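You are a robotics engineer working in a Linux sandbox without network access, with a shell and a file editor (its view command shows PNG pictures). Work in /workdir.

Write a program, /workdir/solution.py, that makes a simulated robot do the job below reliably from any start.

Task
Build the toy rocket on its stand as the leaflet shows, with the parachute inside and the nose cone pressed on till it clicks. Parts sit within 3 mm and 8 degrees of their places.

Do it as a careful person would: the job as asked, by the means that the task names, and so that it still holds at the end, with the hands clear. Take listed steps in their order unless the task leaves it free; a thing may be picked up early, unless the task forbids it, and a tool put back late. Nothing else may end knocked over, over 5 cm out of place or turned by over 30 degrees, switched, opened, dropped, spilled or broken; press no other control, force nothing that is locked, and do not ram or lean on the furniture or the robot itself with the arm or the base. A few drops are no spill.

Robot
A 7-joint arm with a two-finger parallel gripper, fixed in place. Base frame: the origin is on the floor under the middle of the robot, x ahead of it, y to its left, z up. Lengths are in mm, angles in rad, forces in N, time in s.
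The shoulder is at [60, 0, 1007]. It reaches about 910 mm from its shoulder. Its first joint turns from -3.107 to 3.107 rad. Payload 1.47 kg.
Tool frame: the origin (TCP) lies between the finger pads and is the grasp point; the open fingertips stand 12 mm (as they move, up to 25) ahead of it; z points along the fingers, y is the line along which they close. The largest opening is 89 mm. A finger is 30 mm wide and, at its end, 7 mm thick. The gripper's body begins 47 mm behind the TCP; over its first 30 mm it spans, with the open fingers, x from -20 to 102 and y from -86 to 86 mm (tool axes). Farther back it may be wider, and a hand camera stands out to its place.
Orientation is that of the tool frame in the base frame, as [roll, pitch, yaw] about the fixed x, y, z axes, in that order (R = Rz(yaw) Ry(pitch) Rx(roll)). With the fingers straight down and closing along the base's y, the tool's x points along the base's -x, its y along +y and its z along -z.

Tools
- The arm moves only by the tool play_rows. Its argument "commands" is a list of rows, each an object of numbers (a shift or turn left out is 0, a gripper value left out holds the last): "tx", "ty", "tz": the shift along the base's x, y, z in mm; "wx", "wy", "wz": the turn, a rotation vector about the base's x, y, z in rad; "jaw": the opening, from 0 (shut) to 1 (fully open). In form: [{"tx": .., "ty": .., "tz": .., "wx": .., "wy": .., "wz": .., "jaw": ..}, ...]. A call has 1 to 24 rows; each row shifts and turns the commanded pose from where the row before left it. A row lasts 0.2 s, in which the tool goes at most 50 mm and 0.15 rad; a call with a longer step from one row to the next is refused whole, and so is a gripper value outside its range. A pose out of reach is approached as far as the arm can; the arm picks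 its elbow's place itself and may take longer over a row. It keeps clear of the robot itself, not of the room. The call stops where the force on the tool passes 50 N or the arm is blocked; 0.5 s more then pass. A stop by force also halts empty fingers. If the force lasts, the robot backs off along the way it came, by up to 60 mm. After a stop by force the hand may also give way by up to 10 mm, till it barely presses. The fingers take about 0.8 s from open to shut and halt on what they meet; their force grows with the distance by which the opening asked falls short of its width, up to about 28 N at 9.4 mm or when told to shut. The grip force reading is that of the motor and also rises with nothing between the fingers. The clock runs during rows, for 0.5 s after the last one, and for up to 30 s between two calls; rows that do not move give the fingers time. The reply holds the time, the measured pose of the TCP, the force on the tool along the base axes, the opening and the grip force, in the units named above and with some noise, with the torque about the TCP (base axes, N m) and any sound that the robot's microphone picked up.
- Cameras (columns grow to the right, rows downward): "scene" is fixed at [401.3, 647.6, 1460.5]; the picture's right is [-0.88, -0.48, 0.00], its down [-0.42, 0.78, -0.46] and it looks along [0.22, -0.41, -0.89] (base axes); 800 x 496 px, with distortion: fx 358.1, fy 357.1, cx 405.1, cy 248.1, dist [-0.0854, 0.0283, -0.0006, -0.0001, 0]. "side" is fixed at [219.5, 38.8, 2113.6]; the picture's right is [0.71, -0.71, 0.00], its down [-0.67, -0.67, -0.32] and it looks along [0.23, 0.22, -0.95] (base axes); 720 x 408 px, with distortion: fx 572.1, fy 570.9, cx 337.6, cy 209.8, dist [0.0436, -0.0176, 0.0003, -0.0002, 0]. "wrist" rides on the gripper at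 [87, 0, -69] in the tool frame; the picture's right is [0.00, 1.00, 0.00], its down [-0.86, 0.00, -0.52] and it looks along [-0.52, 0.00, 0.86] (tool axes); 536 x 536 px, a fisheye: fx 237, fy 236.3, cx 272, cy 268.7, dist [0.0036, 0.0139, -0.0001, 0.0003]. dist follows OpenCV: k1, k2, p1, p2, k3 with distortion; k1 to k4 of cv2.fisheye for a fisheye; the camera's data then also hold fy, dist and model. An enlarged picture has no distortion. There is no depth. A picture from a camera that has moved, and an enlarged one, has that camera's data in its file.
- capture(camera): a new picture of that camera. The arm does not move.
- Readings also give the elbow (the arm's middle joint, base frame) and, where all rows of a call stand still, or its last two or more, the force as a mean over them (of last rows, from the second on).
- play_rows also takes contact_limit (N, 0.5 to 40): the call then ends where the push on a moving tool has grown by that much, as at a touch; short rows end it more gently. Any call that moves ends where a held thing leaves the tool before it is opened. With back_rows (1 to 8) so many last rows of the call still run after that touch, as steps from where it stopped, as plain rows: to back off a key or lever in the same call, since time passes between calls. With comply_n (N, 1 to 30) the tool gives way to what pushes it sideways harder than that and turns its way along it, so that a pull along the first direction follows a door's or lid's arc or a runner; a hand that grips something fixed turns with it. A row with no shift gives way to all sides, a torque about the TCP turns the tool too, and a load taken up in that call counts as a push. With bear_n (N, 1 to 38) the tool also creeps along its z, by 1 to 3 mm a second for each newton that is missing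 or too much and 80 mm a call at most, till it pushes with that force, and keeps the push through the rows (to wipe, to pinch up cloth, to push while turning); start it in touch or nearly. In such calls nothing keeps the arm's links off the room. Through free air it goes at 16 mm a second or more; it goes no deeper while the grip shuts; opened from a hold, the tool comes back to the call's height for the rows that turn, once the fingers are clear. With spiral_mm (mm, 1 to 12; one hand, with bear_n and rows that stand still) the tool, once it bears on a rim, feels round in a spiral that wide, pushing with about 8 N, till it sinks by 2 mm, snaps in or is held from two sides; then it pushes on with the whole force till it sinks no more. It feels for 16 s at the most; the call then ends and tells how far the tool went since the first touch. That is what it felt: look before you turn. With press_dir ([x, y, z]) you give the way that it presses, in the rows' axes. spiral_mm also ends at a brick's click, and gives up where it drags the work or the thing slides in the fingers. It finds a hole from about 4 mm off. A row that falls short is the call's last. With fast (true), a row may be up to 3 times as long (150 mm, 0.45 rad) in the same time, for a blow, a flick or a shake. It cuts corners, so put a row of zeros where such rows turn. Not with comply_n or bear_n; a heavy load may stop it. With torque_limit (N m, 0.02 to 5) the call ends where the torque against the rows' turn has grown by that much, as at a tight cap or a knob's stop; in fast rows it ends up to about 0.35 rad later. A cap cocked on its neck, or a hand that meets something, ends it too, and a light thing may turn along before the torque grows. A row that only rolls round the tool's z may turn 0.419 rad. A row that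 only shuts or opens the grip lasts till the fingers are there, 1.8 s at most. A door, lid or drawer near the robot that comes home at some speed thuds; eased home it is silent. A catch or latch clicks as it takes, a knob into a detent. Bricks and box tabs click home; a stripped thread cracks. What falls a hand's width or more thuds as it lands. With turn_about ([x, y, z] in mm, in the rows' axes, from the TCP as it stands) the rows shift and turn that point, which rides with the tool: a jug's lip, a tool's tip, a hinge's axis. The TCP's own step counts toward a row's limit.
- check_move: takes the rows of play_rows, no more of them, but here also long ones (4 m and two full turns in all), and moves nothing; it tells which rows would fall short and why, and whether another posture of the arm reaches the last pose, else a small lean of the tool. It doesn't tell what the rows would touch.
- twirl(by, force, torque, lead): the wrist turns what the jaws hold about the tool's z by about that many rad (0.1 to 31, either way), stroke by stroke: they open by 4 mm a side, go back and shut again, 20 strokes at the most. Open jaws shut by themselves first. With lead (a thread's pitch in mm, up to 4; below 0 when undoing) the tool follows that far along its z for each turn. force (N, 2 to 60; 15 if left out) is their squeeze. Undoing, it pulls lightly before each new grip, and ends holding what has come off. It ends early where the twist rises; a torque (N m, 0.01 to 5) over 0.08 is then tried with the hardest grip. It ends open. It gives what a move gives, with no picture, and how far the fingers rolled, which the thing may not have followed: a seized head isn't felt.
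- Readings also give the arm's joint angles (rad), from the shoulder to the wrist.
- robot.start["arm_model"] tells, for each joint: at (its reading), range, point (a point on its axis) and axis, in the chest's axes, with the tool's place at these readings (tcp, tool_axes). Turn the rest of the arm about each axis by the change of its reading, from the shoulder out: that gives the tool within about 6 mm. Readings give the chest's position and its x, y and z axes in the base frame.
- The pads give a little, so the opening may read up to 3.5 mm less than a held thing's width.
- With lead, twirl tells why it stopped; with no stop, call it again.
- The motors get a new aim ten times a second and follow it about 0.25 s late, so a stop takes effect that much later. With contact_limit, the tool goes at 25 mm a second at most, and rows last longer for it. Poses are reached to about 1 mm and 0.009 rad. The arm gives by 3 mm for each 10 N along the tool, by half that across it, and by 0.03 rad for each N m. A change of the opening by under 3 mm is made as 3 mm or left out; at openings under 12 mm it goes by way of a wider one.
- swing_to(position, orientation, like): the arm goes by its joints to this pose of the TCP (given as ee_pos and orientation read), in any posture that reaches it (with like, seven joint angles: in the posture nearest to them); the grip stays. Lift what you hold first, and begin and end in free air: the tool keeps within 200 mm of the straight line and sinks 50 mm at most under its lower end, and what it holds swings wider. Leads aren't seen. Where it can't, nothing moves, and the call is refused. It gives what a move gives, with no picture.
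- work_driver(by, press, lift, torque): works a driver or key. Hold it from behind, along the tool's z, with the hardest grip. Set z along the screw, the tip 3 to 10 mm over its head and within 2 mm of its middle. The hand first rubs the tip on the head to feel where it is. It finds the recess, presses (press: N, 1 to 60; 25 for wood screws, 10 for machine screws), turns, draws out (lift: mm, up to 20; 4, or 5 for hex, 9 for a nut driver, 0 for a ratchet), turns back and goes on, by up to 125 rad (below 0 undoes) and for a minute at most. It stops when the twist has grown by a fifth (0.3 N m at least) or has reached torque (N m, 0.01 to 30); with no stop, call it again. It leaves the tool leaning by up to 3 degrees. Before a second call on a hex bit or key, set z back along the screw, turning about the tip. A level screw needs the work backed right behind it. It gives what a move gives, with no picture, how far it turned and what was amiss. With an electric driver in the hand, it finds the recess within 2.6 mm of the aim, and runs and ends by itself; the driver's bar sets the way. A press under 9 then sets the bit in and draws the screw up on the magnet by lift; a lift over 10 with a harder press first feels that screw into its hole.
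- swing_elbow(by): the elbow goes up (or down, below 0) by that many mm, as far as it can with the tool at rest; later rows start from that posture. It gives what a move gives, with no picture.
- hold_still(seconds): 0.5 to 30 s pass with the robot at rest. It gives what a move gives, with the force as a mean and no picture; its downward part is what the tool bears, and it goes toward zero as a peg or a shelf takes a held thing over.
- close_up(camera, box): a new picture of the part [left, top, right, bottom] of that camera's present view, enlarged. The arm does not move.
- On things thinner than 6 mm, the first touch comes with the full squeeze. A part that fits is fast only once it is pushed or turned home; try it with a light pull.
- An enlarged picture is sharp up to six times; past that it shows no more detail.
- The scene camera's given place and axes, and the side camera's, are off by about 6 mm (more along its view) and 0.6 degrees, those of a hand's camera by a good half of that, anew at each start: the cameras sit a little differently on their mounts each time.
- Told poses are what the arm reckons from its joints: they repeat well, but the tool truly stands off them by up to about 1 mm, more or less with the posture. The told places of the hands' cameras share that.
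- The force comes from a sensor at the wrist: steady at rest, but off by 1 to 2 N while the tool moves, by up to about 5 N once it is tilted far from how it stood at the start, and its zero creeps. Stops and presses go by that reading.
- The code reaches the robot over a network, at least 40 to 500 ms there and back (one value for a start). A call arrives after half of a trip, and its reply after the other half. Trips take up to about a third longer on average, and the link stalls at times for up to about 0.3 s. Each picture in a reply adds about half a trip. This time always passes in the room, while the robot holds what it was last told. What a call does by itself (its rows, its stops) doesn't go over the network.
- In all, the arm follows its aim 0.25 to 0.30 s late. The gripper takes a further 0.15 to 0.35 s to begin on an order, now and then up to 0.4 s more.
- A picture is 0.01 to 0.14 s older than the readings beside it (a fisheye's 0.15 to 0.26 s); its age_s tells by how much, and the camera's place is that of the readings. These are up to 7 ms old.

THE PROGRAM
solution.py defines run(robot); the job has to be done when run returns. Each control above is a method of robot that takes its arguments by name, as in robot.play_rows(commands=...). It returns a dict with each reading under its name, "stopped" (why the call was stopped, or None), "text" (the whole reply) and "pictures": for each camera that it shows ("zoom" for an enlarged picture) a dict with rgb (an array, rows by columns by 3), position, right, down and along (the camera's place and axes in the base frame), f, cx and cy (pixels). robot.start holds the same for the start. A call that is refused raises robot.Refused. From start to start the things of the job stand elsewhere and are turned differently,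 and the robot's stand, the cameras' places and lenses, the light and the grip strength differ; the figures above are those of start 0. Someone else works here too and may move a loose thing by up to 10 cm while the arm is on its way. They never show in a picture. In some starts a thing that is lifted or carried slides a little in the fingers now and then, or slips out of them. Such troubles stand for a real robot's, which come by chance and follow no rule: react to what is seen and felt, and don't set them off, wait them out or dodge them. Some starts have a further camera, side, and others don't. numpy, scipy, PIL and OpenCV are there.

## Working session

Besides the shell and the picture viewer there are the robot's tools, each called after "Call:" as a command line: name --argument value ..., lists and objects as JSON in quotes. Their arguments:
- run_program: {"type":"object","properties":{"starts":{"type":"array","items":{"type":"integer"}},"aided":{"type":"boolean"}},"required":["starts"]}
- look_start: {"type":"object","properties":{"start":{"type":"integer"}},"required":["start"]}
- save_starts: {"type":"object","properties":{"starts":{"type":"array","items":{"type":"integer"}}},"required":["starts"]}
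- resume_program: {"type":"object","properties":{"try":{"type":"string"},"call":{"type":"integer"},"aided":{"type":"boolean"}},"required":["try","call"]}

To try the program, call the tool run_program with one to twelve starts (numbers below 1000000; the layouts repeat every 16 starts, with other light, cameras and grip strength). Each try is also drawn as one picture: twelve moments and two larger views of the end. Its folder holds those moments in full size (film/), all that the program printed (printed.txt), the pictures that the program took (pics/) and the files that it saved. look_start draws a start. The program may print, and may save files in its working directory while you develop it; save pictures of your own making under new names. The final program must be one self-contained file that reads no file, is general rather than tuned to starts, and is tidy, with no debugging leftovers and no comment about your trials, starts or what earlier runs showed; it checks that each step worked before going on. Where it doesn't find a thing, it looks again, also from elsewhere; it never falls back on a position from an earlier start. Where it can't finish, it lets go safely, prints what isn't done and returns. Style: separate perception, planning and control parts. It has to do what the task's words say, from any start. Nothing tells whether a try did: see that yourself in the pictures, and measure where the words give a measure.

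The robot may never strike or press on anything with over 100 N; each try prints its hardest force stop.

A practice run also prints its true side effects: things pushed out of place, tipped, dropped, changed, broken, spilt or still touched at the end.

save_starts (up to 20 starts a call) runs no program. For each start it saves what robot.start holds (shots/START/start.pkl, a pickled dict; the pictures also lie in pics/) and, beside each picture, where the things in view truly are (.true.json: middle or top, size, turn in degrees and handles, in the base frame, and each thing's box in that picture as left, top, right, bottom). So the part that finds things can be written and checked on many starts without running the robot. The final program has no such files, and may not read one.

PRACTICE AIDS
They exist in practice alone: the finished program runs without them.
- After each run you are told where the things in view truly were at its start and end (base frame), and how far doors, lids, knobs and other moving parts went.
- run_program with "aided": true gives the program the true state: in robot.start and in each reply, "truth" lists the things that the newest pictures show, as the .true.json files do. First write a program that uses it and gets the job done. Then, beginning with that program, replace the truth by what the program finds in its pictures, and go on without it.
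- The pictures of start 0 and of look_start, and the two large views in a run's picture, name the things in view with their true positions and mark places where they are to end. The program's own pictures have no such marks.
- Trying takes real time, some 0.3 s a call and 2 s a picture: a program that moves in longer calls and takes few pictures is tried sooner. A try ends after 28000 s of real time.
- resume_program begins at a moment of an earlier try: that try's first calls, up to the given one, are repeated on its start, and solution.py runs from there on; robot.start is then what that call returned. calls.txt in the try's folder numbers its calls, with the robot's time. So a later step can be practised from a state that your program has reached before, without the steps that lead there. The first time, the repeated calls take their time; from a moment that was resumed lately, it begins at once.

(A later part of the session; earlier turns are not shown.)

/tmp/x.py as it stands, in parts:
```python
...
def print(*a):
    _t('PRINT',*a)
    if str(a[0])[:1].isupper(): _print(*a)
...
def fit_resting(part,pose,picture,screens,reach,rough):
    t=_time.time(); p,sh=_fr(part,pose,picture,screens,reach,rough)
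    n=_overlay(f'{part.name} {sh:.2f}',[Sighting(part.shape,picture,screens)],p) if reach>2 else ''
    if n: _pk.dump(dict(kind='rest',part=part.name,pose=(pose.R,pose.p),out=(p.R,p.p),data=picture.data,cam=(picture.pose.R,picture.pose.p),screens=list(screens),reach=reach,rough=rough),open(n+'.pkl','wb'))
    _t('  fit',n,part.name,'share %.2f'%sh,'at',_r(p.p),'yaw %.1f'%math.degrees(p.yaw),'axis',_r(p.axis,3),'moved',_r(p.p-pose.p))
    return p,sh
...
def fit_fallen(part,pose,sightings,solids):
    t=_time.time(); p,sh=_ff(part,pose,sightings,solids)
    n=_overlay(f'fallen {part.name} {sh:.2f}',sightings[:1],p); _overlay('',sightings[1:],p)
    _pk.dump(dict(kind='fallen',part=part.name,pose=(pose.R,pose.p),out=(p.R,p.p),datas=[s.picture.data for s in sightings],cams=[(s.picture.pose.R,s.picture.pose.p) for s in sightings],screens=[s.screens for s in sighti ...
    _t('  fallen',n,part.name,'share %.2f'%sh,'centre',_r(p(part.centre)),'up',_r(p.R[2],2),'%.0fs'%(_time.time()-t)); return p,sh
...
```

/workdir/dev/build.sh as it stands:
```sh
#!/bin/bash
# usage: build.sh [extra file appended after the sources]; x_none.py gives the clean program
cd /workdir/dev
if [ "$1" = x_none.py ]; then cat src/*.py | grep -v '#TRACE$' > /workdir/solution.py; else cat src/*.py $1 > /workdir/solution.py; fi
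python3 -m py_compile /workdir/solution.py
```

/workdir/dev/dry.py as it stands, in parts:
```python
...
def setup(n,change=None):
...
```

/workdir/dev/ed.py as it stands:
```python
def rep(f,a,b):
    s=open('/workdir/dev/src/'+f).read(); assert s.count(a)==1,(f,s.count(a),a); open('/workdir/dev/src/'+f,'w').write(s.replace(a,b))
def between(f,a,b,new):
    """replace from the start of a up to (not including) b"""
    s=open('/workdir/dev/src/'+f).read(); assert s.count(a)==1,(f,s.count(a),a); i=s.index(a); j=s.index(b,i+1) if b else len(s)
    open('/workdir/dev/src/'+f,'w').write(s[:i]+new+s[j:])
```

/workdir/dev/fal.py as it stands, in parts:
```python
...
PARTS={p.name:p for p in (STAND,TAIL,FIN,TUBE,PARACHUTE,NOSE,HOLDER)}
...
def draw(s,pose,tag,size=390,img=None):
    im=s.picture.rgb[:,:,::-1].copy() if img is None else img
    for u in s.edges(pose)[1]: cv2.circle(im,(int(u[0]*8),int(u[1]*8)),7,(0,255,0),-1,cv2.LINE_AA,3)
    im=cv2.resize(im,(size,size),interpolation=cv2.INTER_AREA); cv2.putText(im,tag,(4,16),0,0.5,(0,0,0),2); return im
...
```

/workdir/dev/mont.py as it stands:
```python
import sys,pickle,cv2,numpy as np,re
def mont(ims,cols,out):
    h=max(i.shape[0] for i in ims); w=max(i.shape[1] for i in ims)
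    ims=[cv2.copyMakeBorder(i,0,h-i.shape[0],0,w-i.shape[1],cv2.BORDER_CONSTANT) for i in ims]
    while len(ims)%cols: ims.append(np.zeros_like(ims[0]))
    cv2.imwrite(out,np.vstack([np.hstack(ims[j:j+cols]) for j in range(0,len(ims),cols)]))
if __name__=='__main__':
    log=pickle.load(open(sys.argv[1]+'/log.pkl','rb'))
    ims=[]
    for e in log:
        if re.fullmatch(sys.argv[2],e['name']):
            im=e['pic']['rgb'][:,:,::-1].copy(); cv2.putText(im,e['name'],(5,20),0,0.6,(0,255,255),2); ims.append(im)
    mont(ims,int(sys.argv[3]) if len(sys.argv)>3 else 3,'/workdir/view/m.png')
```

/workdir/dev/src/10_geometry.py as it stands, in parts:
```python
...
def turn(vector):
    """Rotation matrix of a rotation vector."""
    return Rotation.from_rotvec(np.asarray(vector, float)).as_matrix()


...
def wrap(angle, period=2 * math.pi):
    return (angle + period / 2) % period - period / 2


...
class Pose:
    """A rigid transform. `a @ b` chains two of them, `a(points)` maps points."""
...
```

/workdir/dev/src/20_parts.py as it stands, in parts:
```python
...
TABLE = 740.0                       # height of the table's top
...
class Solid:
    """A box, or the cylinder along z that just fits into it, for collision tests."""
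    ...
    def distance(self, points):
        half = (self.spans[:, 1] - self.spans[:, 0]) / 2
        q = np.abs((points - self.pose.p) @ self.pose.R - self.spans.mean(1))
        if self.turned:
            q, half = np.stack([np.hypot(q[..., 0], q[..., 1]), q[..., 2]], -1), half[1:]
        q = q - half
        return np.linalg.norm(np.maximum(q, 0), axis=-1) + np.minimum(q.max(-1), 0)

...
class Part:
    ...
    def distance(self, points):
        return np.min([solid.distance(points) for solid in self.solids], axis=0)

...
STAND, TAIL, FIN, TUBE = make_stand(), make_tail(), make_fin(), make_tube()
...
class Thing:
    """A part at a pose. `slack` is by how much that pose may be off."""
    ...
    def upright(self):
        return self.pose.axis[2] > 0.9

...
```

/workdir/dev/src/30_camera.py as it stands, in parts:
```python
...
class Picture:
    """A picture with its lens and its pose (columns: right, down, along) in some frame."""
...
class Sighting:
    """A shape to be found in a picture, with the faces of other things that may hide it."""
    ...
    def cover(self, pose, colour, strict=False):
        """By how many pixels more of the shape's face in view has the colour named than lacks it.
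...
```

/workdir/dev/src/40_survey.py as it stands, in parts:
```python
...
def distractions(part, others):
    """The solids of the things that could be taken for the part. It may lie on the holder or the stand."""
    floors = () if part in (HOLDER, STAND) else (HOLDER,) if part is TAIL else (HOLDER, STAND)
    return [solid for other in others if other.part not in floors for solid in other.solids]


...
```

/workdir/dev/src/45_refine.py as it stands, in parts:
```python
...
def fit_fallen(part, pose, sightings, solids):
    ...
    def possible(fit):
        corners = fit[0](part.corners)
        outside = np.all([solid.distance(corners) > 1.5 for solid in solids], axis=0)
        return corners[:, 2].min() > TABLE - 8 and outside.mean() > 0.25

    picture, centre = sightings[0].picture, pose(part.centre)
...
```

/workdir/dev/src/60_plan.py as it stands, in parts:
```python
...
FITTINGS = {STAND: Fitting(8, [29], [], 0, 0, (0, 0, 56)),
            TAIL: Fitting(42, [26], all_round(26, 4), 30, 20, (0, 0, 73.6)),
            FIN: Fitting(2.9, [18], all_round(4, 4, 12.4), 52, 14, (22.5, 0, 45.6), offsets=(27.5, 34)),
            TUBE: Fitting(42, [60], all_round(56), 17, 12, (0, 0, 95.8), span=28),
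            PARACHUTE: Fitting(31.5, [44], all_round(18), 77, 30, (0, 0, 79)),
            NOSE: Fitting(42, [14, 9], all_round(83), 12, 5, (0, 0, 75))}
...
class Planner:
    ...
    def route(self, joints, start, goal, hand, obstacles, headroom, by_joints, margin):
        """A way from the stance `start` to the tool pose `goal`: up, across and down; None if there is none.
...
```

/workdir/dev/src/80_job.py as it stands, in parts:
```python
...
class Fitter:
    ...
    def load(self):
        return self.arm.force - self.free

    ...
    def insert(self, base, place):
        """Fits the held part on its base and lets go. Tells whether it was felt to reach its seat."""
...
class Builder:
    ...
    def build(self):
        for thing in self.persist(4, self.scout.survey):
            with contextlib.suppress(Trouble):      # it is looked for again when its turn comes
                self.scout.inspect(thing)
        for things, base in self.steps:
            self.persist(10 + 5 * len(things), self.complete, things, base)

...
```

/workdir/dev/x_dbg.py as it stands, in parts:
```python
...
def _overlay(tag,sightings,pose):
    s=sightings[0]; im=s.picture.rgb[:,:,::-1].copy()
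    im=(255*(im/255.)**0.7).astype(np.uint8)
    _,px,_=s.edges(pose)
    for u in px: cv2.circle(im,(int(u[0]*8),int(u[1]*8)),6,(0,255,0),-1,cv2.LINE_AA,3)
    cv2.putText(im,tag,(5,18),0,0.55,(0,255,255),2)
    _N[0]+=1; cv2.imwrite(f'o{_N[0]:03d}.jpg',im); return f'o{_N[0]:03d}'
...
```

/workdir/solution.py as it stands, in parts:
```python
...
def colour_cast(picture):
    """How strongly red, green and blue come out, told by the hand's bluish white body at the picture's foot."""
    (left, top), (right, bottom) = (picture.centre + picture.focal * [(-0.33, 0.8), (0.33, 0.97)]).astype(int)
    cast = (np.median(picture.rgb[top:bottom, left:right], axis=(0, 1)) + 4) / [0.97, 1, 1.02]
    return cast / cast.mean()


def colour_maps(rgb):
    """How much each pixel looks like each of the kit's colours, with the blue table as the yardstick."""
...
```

View /workdir/view/m.png

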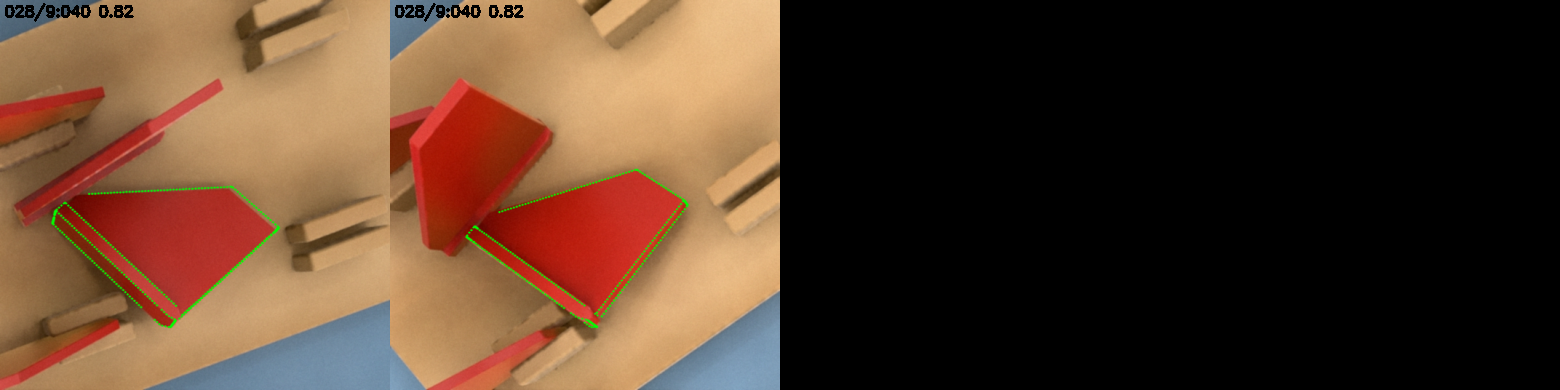

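```bash
cd /workdir/dev; sed -n '/^class Sighting/,/^def /p' src/30_camera.py; cat > t_145.py <<'E'
from fal import *
import json
def pic(n):
    f=f'/workdir/runs/046_start145/pics/{n}_zoom'; d=json.load(open(f+'.json')); d['rgb']=cv2.imread(f+'.png')[:,:,::-1].copy(); return Picture(d)
P=[pic(480),pic(482)]
tail=Pose.upright(426,325,766,np.radians(40))
tail,sh=fit_resting(TAIL,tail,P[1],[],8,True); print('tail',tail.p.round(1),np.degrees(tail.yaw).round(1),round(sh,2))
things=[Thing(STAND,Pose.upright(*tail.p[:2],740,0)),Thing(TAIL,tail)]
for pl in FITTINGS[FIN].places:
    q=tail@pl
    if abs(wrap(q.yaw-np.radians(42)))>0.5: things.append(Thing(FIN,q))
S=[Sighting(FIN.shape,p,[t.faces for t in things]) for p in P]; sol=distractions(FIN,things); ims=[]
for c in ([385,360],[395,350]):
    g=Pose.upright(*c,TABLE,0)@FIN.rests[1]; p,sh=fit_fallen(FIN,g,S,sol)
    print('%.2f'%sh,p(FIN.centre).round(1),p.R[2].round(2),[int(s.cover(p,'red')) for s in S],np.sort(np.min([x.distance(p(FIN.corners)) for x in sol],axis=0)).round())
    ims+=[draw(s,p,'%.2f'%sh,300) for s in S]
mont(ims,4,'/workdir/view/m.png')
E
python3 t_145.py
```

```text
class Sighting:
    """A shape to be found in a picture, with the faces of other things that may hide it."""

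    def __init__(self, shape, picture, screens=()):
        self.shape, self.picture = shape, picture
        self.screens = np.concatenate([np.zeros((0, 3, 3)), *screens])

    def edges(self, pose):
        """The edge points in view (part's frame), their pixels and their normals in the picture."""
        eye = pose.inv()(self.picture.pose.p)
        points, tangents = self.shape.outline(eye)
        pixels = self.picture.project(pose(points))
        keep = self.picture.shows(pixels, 5) & (np.abs((unit(points - eye) * tangents).sum(1)) < 0.985)
        keep[keep] = ~hidden(eye, points[keep], self.shape.faces)
        keep[keep] = ~hidden(self.picture.pose.p, pose(points[keep]), self.screens)
        along = unit(self.picture.project(pose(points[keep] + 0.1 * tangents[keep])) - pixels[keep])
        return points[keep], pixels[keep], np.c_[-along[:, 1], along[:, 0]]

    def cover(self, pose, colour, strict=False):
        """By how many pixels more of the shape's face in view has the colour named than lacks it.

        A face seen at a glancing angle mirrors what is around it; unless `strict`, its lack of colour counts less.
        """
        picture, faces = self.picture, pose(self.shape.faces)
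        blends = np.array([c for c in itertools.product(range(1, 8), repeat=3) if sum(c) == 9]) / 9
        rays = faces.mean(1) - picture.pose.p
        normals = np.cross(faces[:, 1] - faces[:, 0], faces[:, 2] - faces[:, 0])
        areas = np.abs((normals * unit(rays)).sum(1)) / (rays ** 2).sum(1) * picture.focal[0] ** 2 / 2 / len(blends)
        weights = np.clip(2 * (unit(normals) * unit(rays)).sum(1) ** 2, strict, 1)
        points = (blends @ faces).reshape(-1, 3)
        pixels = picture.project(points)
        keep = picture.shows(pixels) & ~hidden(picture.pose.p, points, np.concatenate([faces, self.screens]))
        face, (u, v) = np.flatnonzero(keep) // len(blends), pixels[keep].round().astype(int).T
        has = picture.colours()[colour][v, u]
        return float((has - (1 - has) * weights[face]) @ areas[face])

    def measure(self, pixels, normals, reach):
        """For each edge point: the offset (pixels) to the likeliest edge nearby, and its weight."""
        steps = np.arange(-math.ceil(reach) - 1, math.ceil(reach) + 1.01, 0.5)
        along = np.c_[normals[:, 1], -normals[:, 0]]
        profile = 0
        for side in (-2, 0, 2):
            grid = (pixels + side * along)[:, None] + steps[None, :, None] * normals[:, None]
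            profile = profile + cv2.remap(self.picture.tones(), grid.astype(np.float32), None,
                                          cv2.INTER_LINEAR, borderMode=cv2.BORDER_REPLICATE) / 3
        slope = np.linalg.norm(profile[:, 2:] - profile[:, :-2], axis=2)
        before, here, after, steps = slope[:, :-2], slope[:, 1:-1], slope[:, 2:], steps[2:-2]
        worth = np.maximum(here - 1.2, 0)
        worth = worth / (worth + 4.0) * ((here >= before) & (here > after))
        best = np.argmax(worth * np.exp(-(steps / reach) ** 2), axis=1)
        rows = np.arange(len(best))
        b, h, a = before[rows, best], here[rows, best], after[rows, best]
        fine = np.clip(0.25 * (b - a) / np.minimum(b - 2 * h + a, -1e-6), -0.25, 0.25)
        return steps[best] + fine, worth[rows, best]


def edge_scores(sightings, pose, shifts, blur):
tail [425.6 324.7 762.9] 40.3 0.79
0.32 [400.9 353.4 789.6] [-0.61 -0.16  0.78] [4437, 3787] [-16. -14. -13. -12. -10.  -9.   2.   5.   7.   7.  11.  11.  11.  12.
  12.  13.  14.  15.]
0.31 [397.2 355.2 794.6] [ 0.8   0.18 -0.57] [4650, 2433] [-12. -10. -10.  -9.  -8.  -6.   1.   3.   3.   4.   5.   7.   7.   9.
  11.  11.  16.  17.]
```

View /workdir/view/m.png

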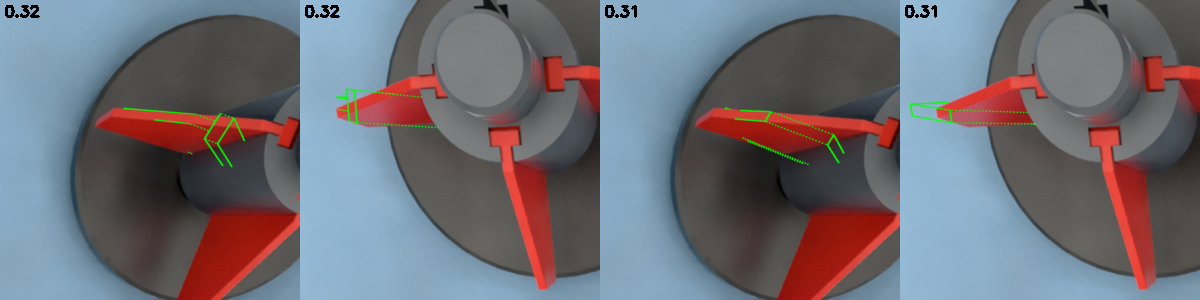

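```bash
cd /workdir/dev; cat > /tmp/g2.py <<'E'
import sys; sys.path.insert(0,'/workdir/dev')
from fal import *
D={}
for k in (0,1): D.update(pickle.load(open(f'/tmp/fal3_{k}.pkl','rb')))
rows=[]
for name,c in D.items():
    if c['sh']<=0.5: continue
    d=pickle.load(open(f'/workdir/runs/{name}.pkl','rb')); sol=[Solid(*s[0],turned=s[1],pose=Pose(s[2],s[3])) for s in d['solids']]
    g=np.min([x.distance(Pose(*c['new'])(FIN.skin)) for x in sol],axis=0); rows.append((round((g<3).mean(),2),round(g.min(),1),round(c['sh'],2),name))
print(len(rows),len(FIN.skin))
for r in sorted(rows)[::-1][:8]: print(r)
print()
for r in sorted(rows,key=second)[:5]: print(r)
own=Thing(FIN,Pose(None,(0,0,0))).solids
for yaw,sh in ((0.09,(0,0,0)),(0.09,(10,0,0)),(0.09,(0,0,-15)),(0.09,(15,0,-15)),(0.15,(0,1,0))):
    g=np.min([x.distance(Pose(turn([0,0,yaw]),sh)(FIN.skin)) for x in own],axis=0); print('own',yaw,sh,(g<3).mean().round(2))
E
python3 /tmp/g2.py
```

```text
257 120
(np.float64(0.42), np.float64(-3.6), 0.78, '028_start9/o066')
(np.float64(0.4), np.float64(-3.1), 0.54, '028_start9/o057')
(np.float64(0.35), np.float64(-3.5), 0.92, '023_start3/o067')
(np.float64(0.31), np.float64(-1.9), 0.88, '028_start9/o069')
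(np.float64(0.27), np.float64(-2.0), 0.89, '043_start5/o077')
(np.float64(0.26), np.float64(-0.9), 0.89, '022_start3/o073')
(np.float64(0.24), np.float64(-0.1), 0.92, '022_start3/o061')
(np.float64(0.18), np.float64(-1.7), 0.87, '029_start5/o074')

(np.float64(0.42), np.float64(-3.6), 0.78, '028_start9/o066')
(np.float64(0.35), np.float64(-3.5), 0.92, '023_start3/o067')
(np.float64(0.4), np.float64(-3.1), 0.54, '028_start9/o057')
(np.float64(0.09), np.float64(-2.6), 0.82, '028_start9/o040')
(np.float64(0.12), np.float64(-2.3), 0.75, '028_start10/o049')
own 0.09 (0, 0, 0) 0.92
own 0.09 (10, 0, 0) 0.78
own 0.09 (0, 0, -15) 0.62
own 0.09 (15, 0, -15) 0.57
own 0.15 (0, 1, 0) 0.68
```

```bash
cd /workdir/dev; grep -n -A7 '^LEAFLET' src/20_parts.py | cut -c1-160; python3 - <<'E'
import sys; sys.path.insert(0,'/workdir/dev')
from ed import *
rep('45_refine.py','''        corners = fit[0](part.corners)
        outside = np.all([solid.distance(corners) > 1.5 for solid in solids], axis=0)
        return corners[:, 2].min() > TABLE - 8 and outside.mean() > 0.25
''','''        gaps = np.min([solid.distance(fit[0](part.skin)) for solid in solids], axis=0)
        apart = (gaps < 3).mean() < 0.5 and (gaps.min() > -8 or part is not FIN)    # a fin shoves nothing aside
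        return apart and fit[0](part.corners)[:, 2].min() > TABLE - 8
''')
E
cat > /tmp/g3.py <<'E'
import sys,os; sys.path.insert(0,'/workdir/dev')
from fal import *
rows=[]
for f in sorted(glob.glob('/workdir/runs/*/o*.pkl')):
    if os.path.getsize(f)<1.5e6: continue
    try: d=pickle.load(open(f,'rb'))
    except Exception: continue
    if d.get('kind')!='fallen' or 'solids' not in d or d['part']=='fin' or not d['solids']: continue
    sol=[Solid(*s[0],turned=s[1],pose=Pose(s[2],s[3])) for s in d['solids']]
    g=np.min([x.distance(Pose(*d['out'])(PARTS[d['part']].skin)) for x in sol],axis=0); rows.append((float(round((g<3).mean(),2)),float(round(g.min(),1)),d['part'],f[14:-4]))
print(len(rows)); print(*sorted(rows)[::-1][:4],sep='\n')
E
python3 /tmp/g3.py; python3 t_145.py; python3 - <<'E'
from dry import *
robot,B=setup(15); b=B.bench; route=B.planner.route
def r2(*a):
    r=route(*a)
    if b.held is b.nose: print(a[1].round(1).tolist(),a[5:],r and [(s.round(1).tolist(),p is not None) for s,p in r])
    return r
B.planner.route=r2; B.build()
E
```

```text
255
(1.0, -20.2, 'tail section', '029_start9/o064')
(0.69, -4.9, 'tail section', '022_start4/o012')
(0.69, -6.7, 'tail section', '029_start9/o012')
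(0.68, -5.9, 'tail section', '024_start8/o076')
tail [425.6 324.7 762.9] 40.3 0.79
0.00 [385.  360.  742.8] [-0.05 -1.   -0.  ] [-9455, -8854] [20. 23. 23. 26. 30. 32. 33. 34. 34. 36. 37. 39. 41. 43. 44. 45. 45. 48.]
0.00 [395.  350.  742.8] [-0.05 -1.   -0.  ] [-2159, -1463] [20. 20. 22. 23. 23. 23. 24. 25. 26. 27. 29. 31. 34. 35. 37. 38. 38. 42.]
[550.4, 342.4, 789.3, 0.0, 0.1, -0.1] (110.0, True, 14) [([534.0, 330.9, 1089.3, 0.0, 0.1, -0.1], False), ([509.1, 159.5, 1089.3, -0.6, -1.5, -0.4], True), ([509.1, 159.5, 988.3, -0.6, -1.5, -0.4], False)]
```

```bash
cd /workdir/dev; python3 - <<'E'
import sys; sys.path.insert(0,'/workdir/dev')
from ed import *
rep('45_refine.py','''        apart = (gaps < 3).mean() < 0.5 and (gaps.min() > -8 or part is not FIN)    # a fin shoves nothing aside
        return apart and fit[0](part.corners)[:, 2].min() > TABLE - 8
''','''        if part is FIN and ((gaps < 3).mean() > 0.5 or gaps.min() < -8):    # these would be a known fin's edges
            return False
        return (gaps > 1.5).mean() > 0.25 and fit[0](part.corners)[:, 2].min() > TABLE - 8
''')
E
bash build.sh x_none.py; awk 'length>120' ../solution.py | wc -l
cat > /tmp/g4.py <<'E'
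import sys; sys.path.insert(0,'/workdir/dev')
from fal import *
D={}
for k in (0,1): D.update(pickle.load(open(f'/tmp/fal3_{k}.pkl','rb')))
ch=0
for name,c in D.items():
    d=pickle.load(open(f'/workdir/runs/{name}.pkl','rb')); sol=[Solid(*s[0],turned=s[1],pose=Pose(s[2],s[3])) for s in d['solids']]
    def ok(f):
        g=np.min([x.distance(Pose(f['R'],f['p'])(FIN.skin)) for x in sol],axis=0); return (g<3).mean()<=0.5 and g.min()>=-8 and f['low']>-8
    fits=[f for f in c['fits'] if ok(f)]; sh=0
    if fits:
        cov=np.array([f['cov'] for f in fits]); b=np.argmax([f['sh'] for f in fits]+0.8*cov/max(cov.max(),1000)); sh=fits[b]['sh']*(cov[b]>4000)
    if max(sh,c['sh'])>0.5 and abs(sh-c['sh'])>0.01: print(name,round(c['sh'],2),round(sh,2))
print('checked',len(D))
E
python3 /tmp/g4.py; cat > /tmp/t147.py <<'E'
import sys,json,cv2,pickle,numpy as np
sys.path.insert(0,'/workdir')
from solution import *
for n in ('000','006','013'):
    f=f'/workdir/runs/046_start147/pics/{n}_wrist'; d=json.load(open(f+'.json')); d['rgb']=cv2.imread(f+'.png')[:,:,::-1]
    c=colour_cast(Picture(d)); print(n,c.round(2),(colour_maps(np.float32(d['rgb']/c))['table']>0.6).mean().round(2))
E
python3 /tmp/t147.py
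```

```text
0
checked 303
000 [1.15 0.97 0.87] 0.19
006 [1.15 0.97 0.88] 0.25
013 [1.15 0.97 0.88] 0.29
```

Call:
save_starts --starts '[1000,1001,1002,1003,1004,1005,1006,1007,1008,1009,1010,1011,1012,1013,1014,1015,1016,1017,1018,1019]'

```text
shots/1000: start.pkl, pics/000_scene.true.json, pics/000_wrist.true.json, pics/000_side.true.json
shots/1001: start.pkl, pics/000_scene.true.json, pics/000_wrist.true.json, pics/000_side.true.json
shots/1002: start.pkl, pics/000_scene.true.json, pics/000_wrist.true.json, pics/000_side.true.json
shots/1003: start.pkl, pics/000_scene.true.json, pics/000_wrist.true.json, pics/000_side.true.json
shots/1004: start.pkl, pics/000_scene.true.json, pics/000_wrist.true.json, pics/000_side.true.json
shots/1005: start.pkl, pics/000_scene.true.json, pics/000_wrist.true.json, pics/000_side.true.json
shots/1006: start.pkl, pics/000_scene.true.json, pics/000_wrist.true.json, pics/000_side.true.json
shots/1007: start.pkl, pics/000_scene.true.json, pics/000_wrist.true.json, pics/000_side.true.json
shots/1008: start.pkl, pics/000_scene.true.json, pics/000_wrist.true.json, pics/000_side.true.json
shots/1009: start.pkl, pics/000_scene.true.json, pics/000_wrist.true.json, pics/000_side.true.json
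shots/1010: start.pkl, pics/000_scene.true.json, pics/000_wrist.true.json, pics/000_side.true.json
shots/1011: start.pkl, pics/000_scene.true.json, pics/000_wrist.true.json, pics/000_side.true.json
shots/1012: start.pkl, pics/000_scene.true.json, pics/000_wrist.true.json, pics/000_side.true.json
shots/1013: start.pkl, pics/000_scene.true.json, pics/000_wrist.true.json, pics/000_side.true.json
shots/1014: start.pkl, pics/000_scene.true.json, pics/000_wrist.true.json, pics/000_side.true.json
shots/1015: start.pkl, pics/000_scene.true.json, pics/000_wrist.true.json, pics/000_side.true.json
shots/1016: start.pkl, pics/000_scene.true.json, pics/000_wrist.true.json, pics/000_side.true.json
shots/1017: start.pkl, pics/000_scene.true.json, pics/000_wrist.true.json, pics/000_side.true.json
shots/1018: start.pkl, pics/000_scene.true.json, pics/000_wrist.true.json, pics/000_side.true.json
shots/1019: start.pkl, pics/000_scene.true.json, pics/000_wrist.true.json, pics/000_side.true.json
```

Call:
save_starts --starts '[1020,1021,1022,1023,1024,1025,1026,1027,1028,1029,1030,1031,1032,1033,1034,1035,1036,1037,1038,1039]'

```text
shots/1020: start.pkl, pics/000_scene.true.json, pics/000_wrist.true.json, pics/000_side.true.json
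shots/1021: start.pkl, pics/000_scene.true.json, pics/000_wrist.true.json, pics/000_side.true.json
shots/1022: start.pkl, pics/000_scene.true.json, pics/000_wrist.true.json, pics/000_side.true.json
shots/1023: start.pkl, pics/000_scene.true.json, pics/000_wrist.true.json, pics/000_side.true.json
shots/1024: start.pkl, pics/000_scene.true.json, pics/000_wrist.true.json, pics/000_side.true.json
shots/1025: start.pkl, pics/000_scene.true.json, pics/000_wrist.true.json, pics/000_side.true.json
shots/1026: start.pkl, pics/000_scene.true.json, pics/000_wrist.true.json, pics/000_side.true.json
shots/1027: start.pkl, pics/000_scene.true.json, pics/000_wrist.true.json, pics/000_side.true.json
shots/1028: start.pkl, pics/000_scene.true.json, pics/000_wrist.true.json, pics/000_side.true.json
shots/1029: start.pkl, pics/000_scene.true.json, pics/000_wrist.true.json, pics/000_side.true.json
shots/1030: start.pkl, pics/000_scene.true.json, pics/000_wrist.true.json, pics/000_side.true.json
shots/1031: start.pkl, pics/000_scene.true.json, pics/000_wrist.true.json, pics/000_side.true.json
shots/1032: start.pkl, pics/000_scene.true.json, pics/000_wrist.true.json, pics/000_side.true.json
shots/1033: start.pkl, pics/000_scene.true.json, pics/000_wrist.true.json, pics/000_side.true.json
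shots/1034: start.pkl, pics/000_scene.true.json, pics/000_wrist.true.json, pics/000_side.true.json
shots/1035: start.pkl, pics/000_scene.true.json, pics/000_wrist.true.json, pics/000_side.true.json
shots/1036: start.pkl, pics/000_scene.true.json, pics/000_wrist.true.json, pics/000_side.true.json
shots/1037: start.pkl, pics/000_scene.true.json, pics/000_wrist.true.json, pics/000_side.true.json
shots/1038: start.pkl, pics/000_scene.true.json, pics/000_wrist.true.json, pics/000_side.true.json
shots/1039: start.pkl, pics/000_scene.true.json, pics/000_wrist.true.json, pics/000_side.true.json
```

Call:
save_starts --starts '[1040,1041,1042,1043,1044,1045,1046,1047,1048,1049,1050,1051,1052,1053,1054,1055,1056,1057,1058,1059]'

```text
shots/1040: start.pkl, pics/000_scene.true.json, pics/000_wrist.true.json, pics/000_side.true.json
shots/1041: start.pkl, pics/000_scene.true.json, pics/000_wrist.true.json, pics/000_side.true.json
shots/1042: start.pkl, pics/000_scene.true.json, pics/000_wrist.true.json, pics/000_side.true.json
shots/1043: start.pkl, pics/000_scene.true.json, pics/000_wrist.true.json, pics/000_side.true.json
shots/1044: start.pkl, pics/000_scene.true.json, pics/000_wrist.true.json, pics/000_side.true.json
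shots/1045: start.pkl, pics/000_scene.true.json, pics/000_wrist.true.json, pics/000_side.true.json
shots/1046: start.pkl, pics/000_scene.true.json, pics/000_wrist.true.json, pics/000_side.true.json
shots/1047: start.pkl, pics/000_scene.true.json, pics/000_wrist.true.json, pics/000_side.true.json
shots/1048: start.pkl, pics/000_scene.true.json, pics/000_wrist.true.json, pics/000_side.true.json
shots/1049: start.pkl, pics/000_scene.true.json, pics/000_wrist.true.json, pics/000_side.true.json
shots/1050: start.pkl, pics/000_scene.true.json, pics/000_wrist.true.json, pics/000_side.true.json
shots/1051: start.pkl, pics/000_scene.true.json, pics/000_wrist.true.json, pics/000_side.true.json
shots/1052: start.pkl, pics/000_scene.true.json, pics/000_wrist.true.json, pics/000_side.true.json
shots/1053: start.pkl, pics/000_scene.true.json, pics/000_wrist.true.json, pics/000_side.true.json
shots/1054: start.pkl, pics/000_scene.true.json, pics/000_wrist.true.json, pics/000_side.true.json
shots/1055: start.pkl, pics/000_scene.true.json, pics/000_wrist.true.json, pics/000_side.true.json
shots/1056: start.pkl, pics/000_scene.true.json, pics/000_wrist.true.json, pics/000_side.true.json
shots/1057: start.pkl, pics/000_scene.true.json, pics/000_wrist.true.json, pics/000_side.true.json
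shots/1058: start.pkl, pics/000_scene.true.json, pics/000_wrist.true.json, pics/000_side.true.json
shots/1059: start.pkl, pics/000_scene.true.json, pics/000_wrist.true.json, pics/000_side.true.json
```

Call:
save_starts --starts '[1060,1061,1062,1063,1064,1065,1066,1067,1068,1069,1070,1071,1072,1073,1074,1075,1076,1077,1078,1079]'

```text
shots/1060: start.pkl, pics/000_scene.true.json, pics/000_wrist.true.json, pics/000_side.true.json
shots/1061: start.pkl, pics/000_scene.true.json, pics/000_wrist.true.json, pics/000_side.true.json
shots/1062: start.pkl, pics/000_scene.true.json, pics/000_wrist.true.json, pics/000_side.true.json
shots/1063: start.pkl, pics/000_scene.true.json, pics/000_wrist.true.json, pics/000_side.true.json
shots/1064: start.pkl, pics/000_scene.true.json, pics/000_wrist.true.json, pics/000_side.true.json
shots/1065: start.pkl, pics/000_scene.true.json, pics/000_wrist.true.json, pics/000_side.true.json
shots/1066: start.pkl, pics/000_scene.true.json, pics/000_wrist.true.json, pics/000_side.true.json
shots/1067: start.pkl, pics/000_scene.true.json, pics/000_wrist.true.json, pics/000_side.true.json
shots/1068: start.pkl, pics/000_scene.true.json, pics/000_wrist.true.json, pics/000_side.true.json
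shots/1069: start.pkl, pics/000_scene.true.json, pics/000_wrist.true.json, pics/000_side.true.json
shots/1070: start.pkl, pics/000_scene.true.json, pics/000_wrist.true.json, pics/000_side.true.json
shots/1071: start.pkl, pics/000_scene.true.json, pics/000_wrist.true.json, pics/000_side.true.json
shots/1072: start.pkl, pics/000_scene.true.json, pics/000_wrist.true.json, pics/000_side.true.json
shots/1073: start.pkl, pics/000_scene.true.json, pics/000_wrist.true.json, pics/000_side.true.json
shots/1074: start.pkl, pics/000_scene.true.json, pics/000_wrist.true.json, pics/000_side.true.json
shots/1075: start.pkl, pics/000_scene.true.json, pics/000_wrist.true.json, pics/000_side.true.json
shots/1076: start.pkl, pics/000_scene.true.json, pics/000_wrist.true.json, pics/000_side.true.json
shots/1077: start.pkl, pics/000_scene.true.json, pics/000_wrist.true.json, pics/000_side.true.json
shots/1078: start.pkl, pics/000_scene.true.json, pics/000_wrist.true.json, pics/000_side.true.json
shots/1079: start.pkl, pics/000_scene.true.json, pics/000_wrist.true.json, pics/000_side.true.json
```

Call:
save_starts --starts '[1080,1081,1082,1083,1084,1085,1086,1087,1088,1089,1090,1091,1092,1093,1094,1095,1096,1097,1098,1099]'

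```text
shots/1080: start.pkl, pics/000_scene.true.json, pics/000_wrist.true.json, pics/000_side.true.json
shots/1081: start.pkl, pics/000_scene.true.json, pics/000_wrist.true.json, pics/000_side.true.json
shots/1082: start.pkl, pics/000_scene.true.json, pics/000_wrist.true.json, pics/000_side.true.json
shots/1083: start.pkl, pics/000_scene.true.json, pics/000_wrist.true.json, pics/000_side.true.json
shots/1084: start.pkl, pics/000_scene.true.json, pics/000_wrist.true.json, pics/000_side.true.json
shots/1085: start.pkl, pics/000_scene.true.json, pics/000_wrist.true.json, pics/000_side.true.json
shots/1086: start.pkl, pics/000_scene.true.json, pics/000_wrist.true.json, pics/000_side.true.json
shots/1087: start.pkl, pics/000_scene.true.json, pics/000_wrist.true.json, pics/000_side.true.json
shots/1088: start.pkl, pics/000_scene.true.json, pics/000_wrist.true.json, pics/000_side.true.json
shots/1089: start.pkl, pics/000_scene.true.json, pics/000_wrist.true.json, pics/000_side.true.json
shots/1090: start.pkl, pics/000_scene.true.json, pics/000_wrist.true.json, pics/000_side.true.json
shots/1091: start.pkl, pics/000_scene.true.json, pics/000_wrist.true.json, pics/000_side.true.json
shots/1092: start.pkl, pics/000_scene.true.json, pics/000_wrist.true.json, pics/000_side.true.json
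shots/1093: start.pkl, pics/000_scene.true.json, pics/000_wrist.true.json, pics/000_side.true.json
shots/1094: start.pkl, pics/000_scene.true.json, pics/000_wrist.true.json, pics/000_side.true.json
shots/1095: start.pkl, pics/000_scene.true.json, pics/000_wrist.true.json, pics/000_side.true.json
shots/1096: start.pkl, pics/000_scene.true.json, pics/000_wrist.true.json, pics/000_side.true.json
shots/1097: start.pkl, pics/000_scene.true.json, pics/000_wrist.true.json, pics/000_side.true.json
shots/1098: start.pkl, pics/000_scene.true.json, pics/000_wrist.true.json, pics/000_side.true.json
shots/1099: start.pkl, pics/000_scene.true.json, pics/000_wrist.true.json, pics/000_side.true.json
```

```bash
cd /workdir; cat > dev/t_ext.py <<'E'
import glob,cv2,numpy as np,pickle
R={}
def stats(rgb):
    rgb=rgb.astype(np.float32); body=rgb[455:500,190:350]; b=np.median(body,(0,1))+4; l=np.log(b)
    g=rgb.mean(2); hp=g-cv2.GaussianBlur(g,(0,0),2); grain=1.48*np.median(np.abs(hp[455:500,190:350]))
    cols=cv2.blur(g,(5,1))[385:440,215:325]; d=np.diff(cols,axis=0); sharp=np.median(d.max(0)/np.maximum(np.ptp(cols,axis=0),1))
    dark=np.percentile(g[300:420,80:460],3)
    return [l[0]-l[2],l[1]-(l[0]+l[2])/2,b.max(),grain,sharp,dark,(body.min(2)>=254).mean()]
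for d in sorted(glob.glob('runs/*_start*')):
    s=int(d.split('start')[-1]); im=None if s in R else cv2.imread(d+'/pics/000_wrist.png')
    if im is not None: R[s]=stats(im[:,:,::-1])
old=set(R)
for d in glob.glob('shots/1???'):
    R[int(d[6:])]=stats(np.asarray(pickle.load(open(d+'/start.pkl','rb'))['pictures']['wrist']['rgb']))
S=np.array(list(R)); M=np.array(list(R.values())); new=np.array([s not in old for s in S])
for k,n in enumerate('warm green light grain sharp dark clipped'.split()):
    o=np.argsort(M[:,k]); f=lambda i:'%d%s:%.2f'%(S[i],'*'*int(new[i]),M[i,k])
    print(n.ljust(7),' '.join(map(f,o[:4])),'| med %.2f |'%np.median(M[:,k]),' '.join(map(f,o[-4:])))
E
python3 dev/t_ext.py
```

```text
warm    1087*:-0.24 1059*:-0.23 1014*:-0.18 123:-0.17 | med -0.03 | 31:0.10 1042*:0.10 97:0.11 147:0.23
green   1019*:-0.03 147:-0.03 97:-0.02 130:-0.02 | med 0.02 | 1073*:0.05 1087*:0.05 71:0.05 19:0.06
light   115:130.00 141:137.00 1024*:149.00 70:150.00 | med 191.00 | 1030*:251.00 129:258.00 120:259.00 1086*:259.00
grain   1065*:0.55 1075*:0.55 139:0.57 56:0.57 | med 1.15 | 21:2.23 20:2.23 1010*:3.58 132:4.39
sharp   1084*:0.13 116:0.15 1048*:0.15 107:0.15 | med 0.30 | 46:0.55 68:0.58 96:0.60 59:0.65
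dark    1018*:5.33 76:5.67 70:6.00 115:6.33 | med 12.67 | 120:25.33 29:26.67 129:26.67 1086*:26.67
clipped 0:0.00 3:0.00 16:0.00 17:0.00 | med 0.00 | 1014*:0.00 129:0.00 1086*:0.02 120:0.22
```

```bash
cd /workdir/dev; sed -i 's/im=(255\*(im\/255.)\*\*0.7).astype(np.uint8)/im=(255*np.clip(im\/255.,0,1)**0.7).astype(np.uint8)/; s/cv2.imwrite(n+.\.jpg.,v.picture.rgb\[:,:,::-1\])/cv2.imwrite(n+".jpg",np.clip(v.picture.rgb[:,:,::-1],0,255).astype(np.uint8))/' x_dbg.py; grep -c 'np.clip' x_dbg.py; cp -r src bak/src_047; bash build.sh x_dbg.py; df -h /workdir | tail -1
```

```text
2
/dev/vda        252G   25G   57G  31% /
```

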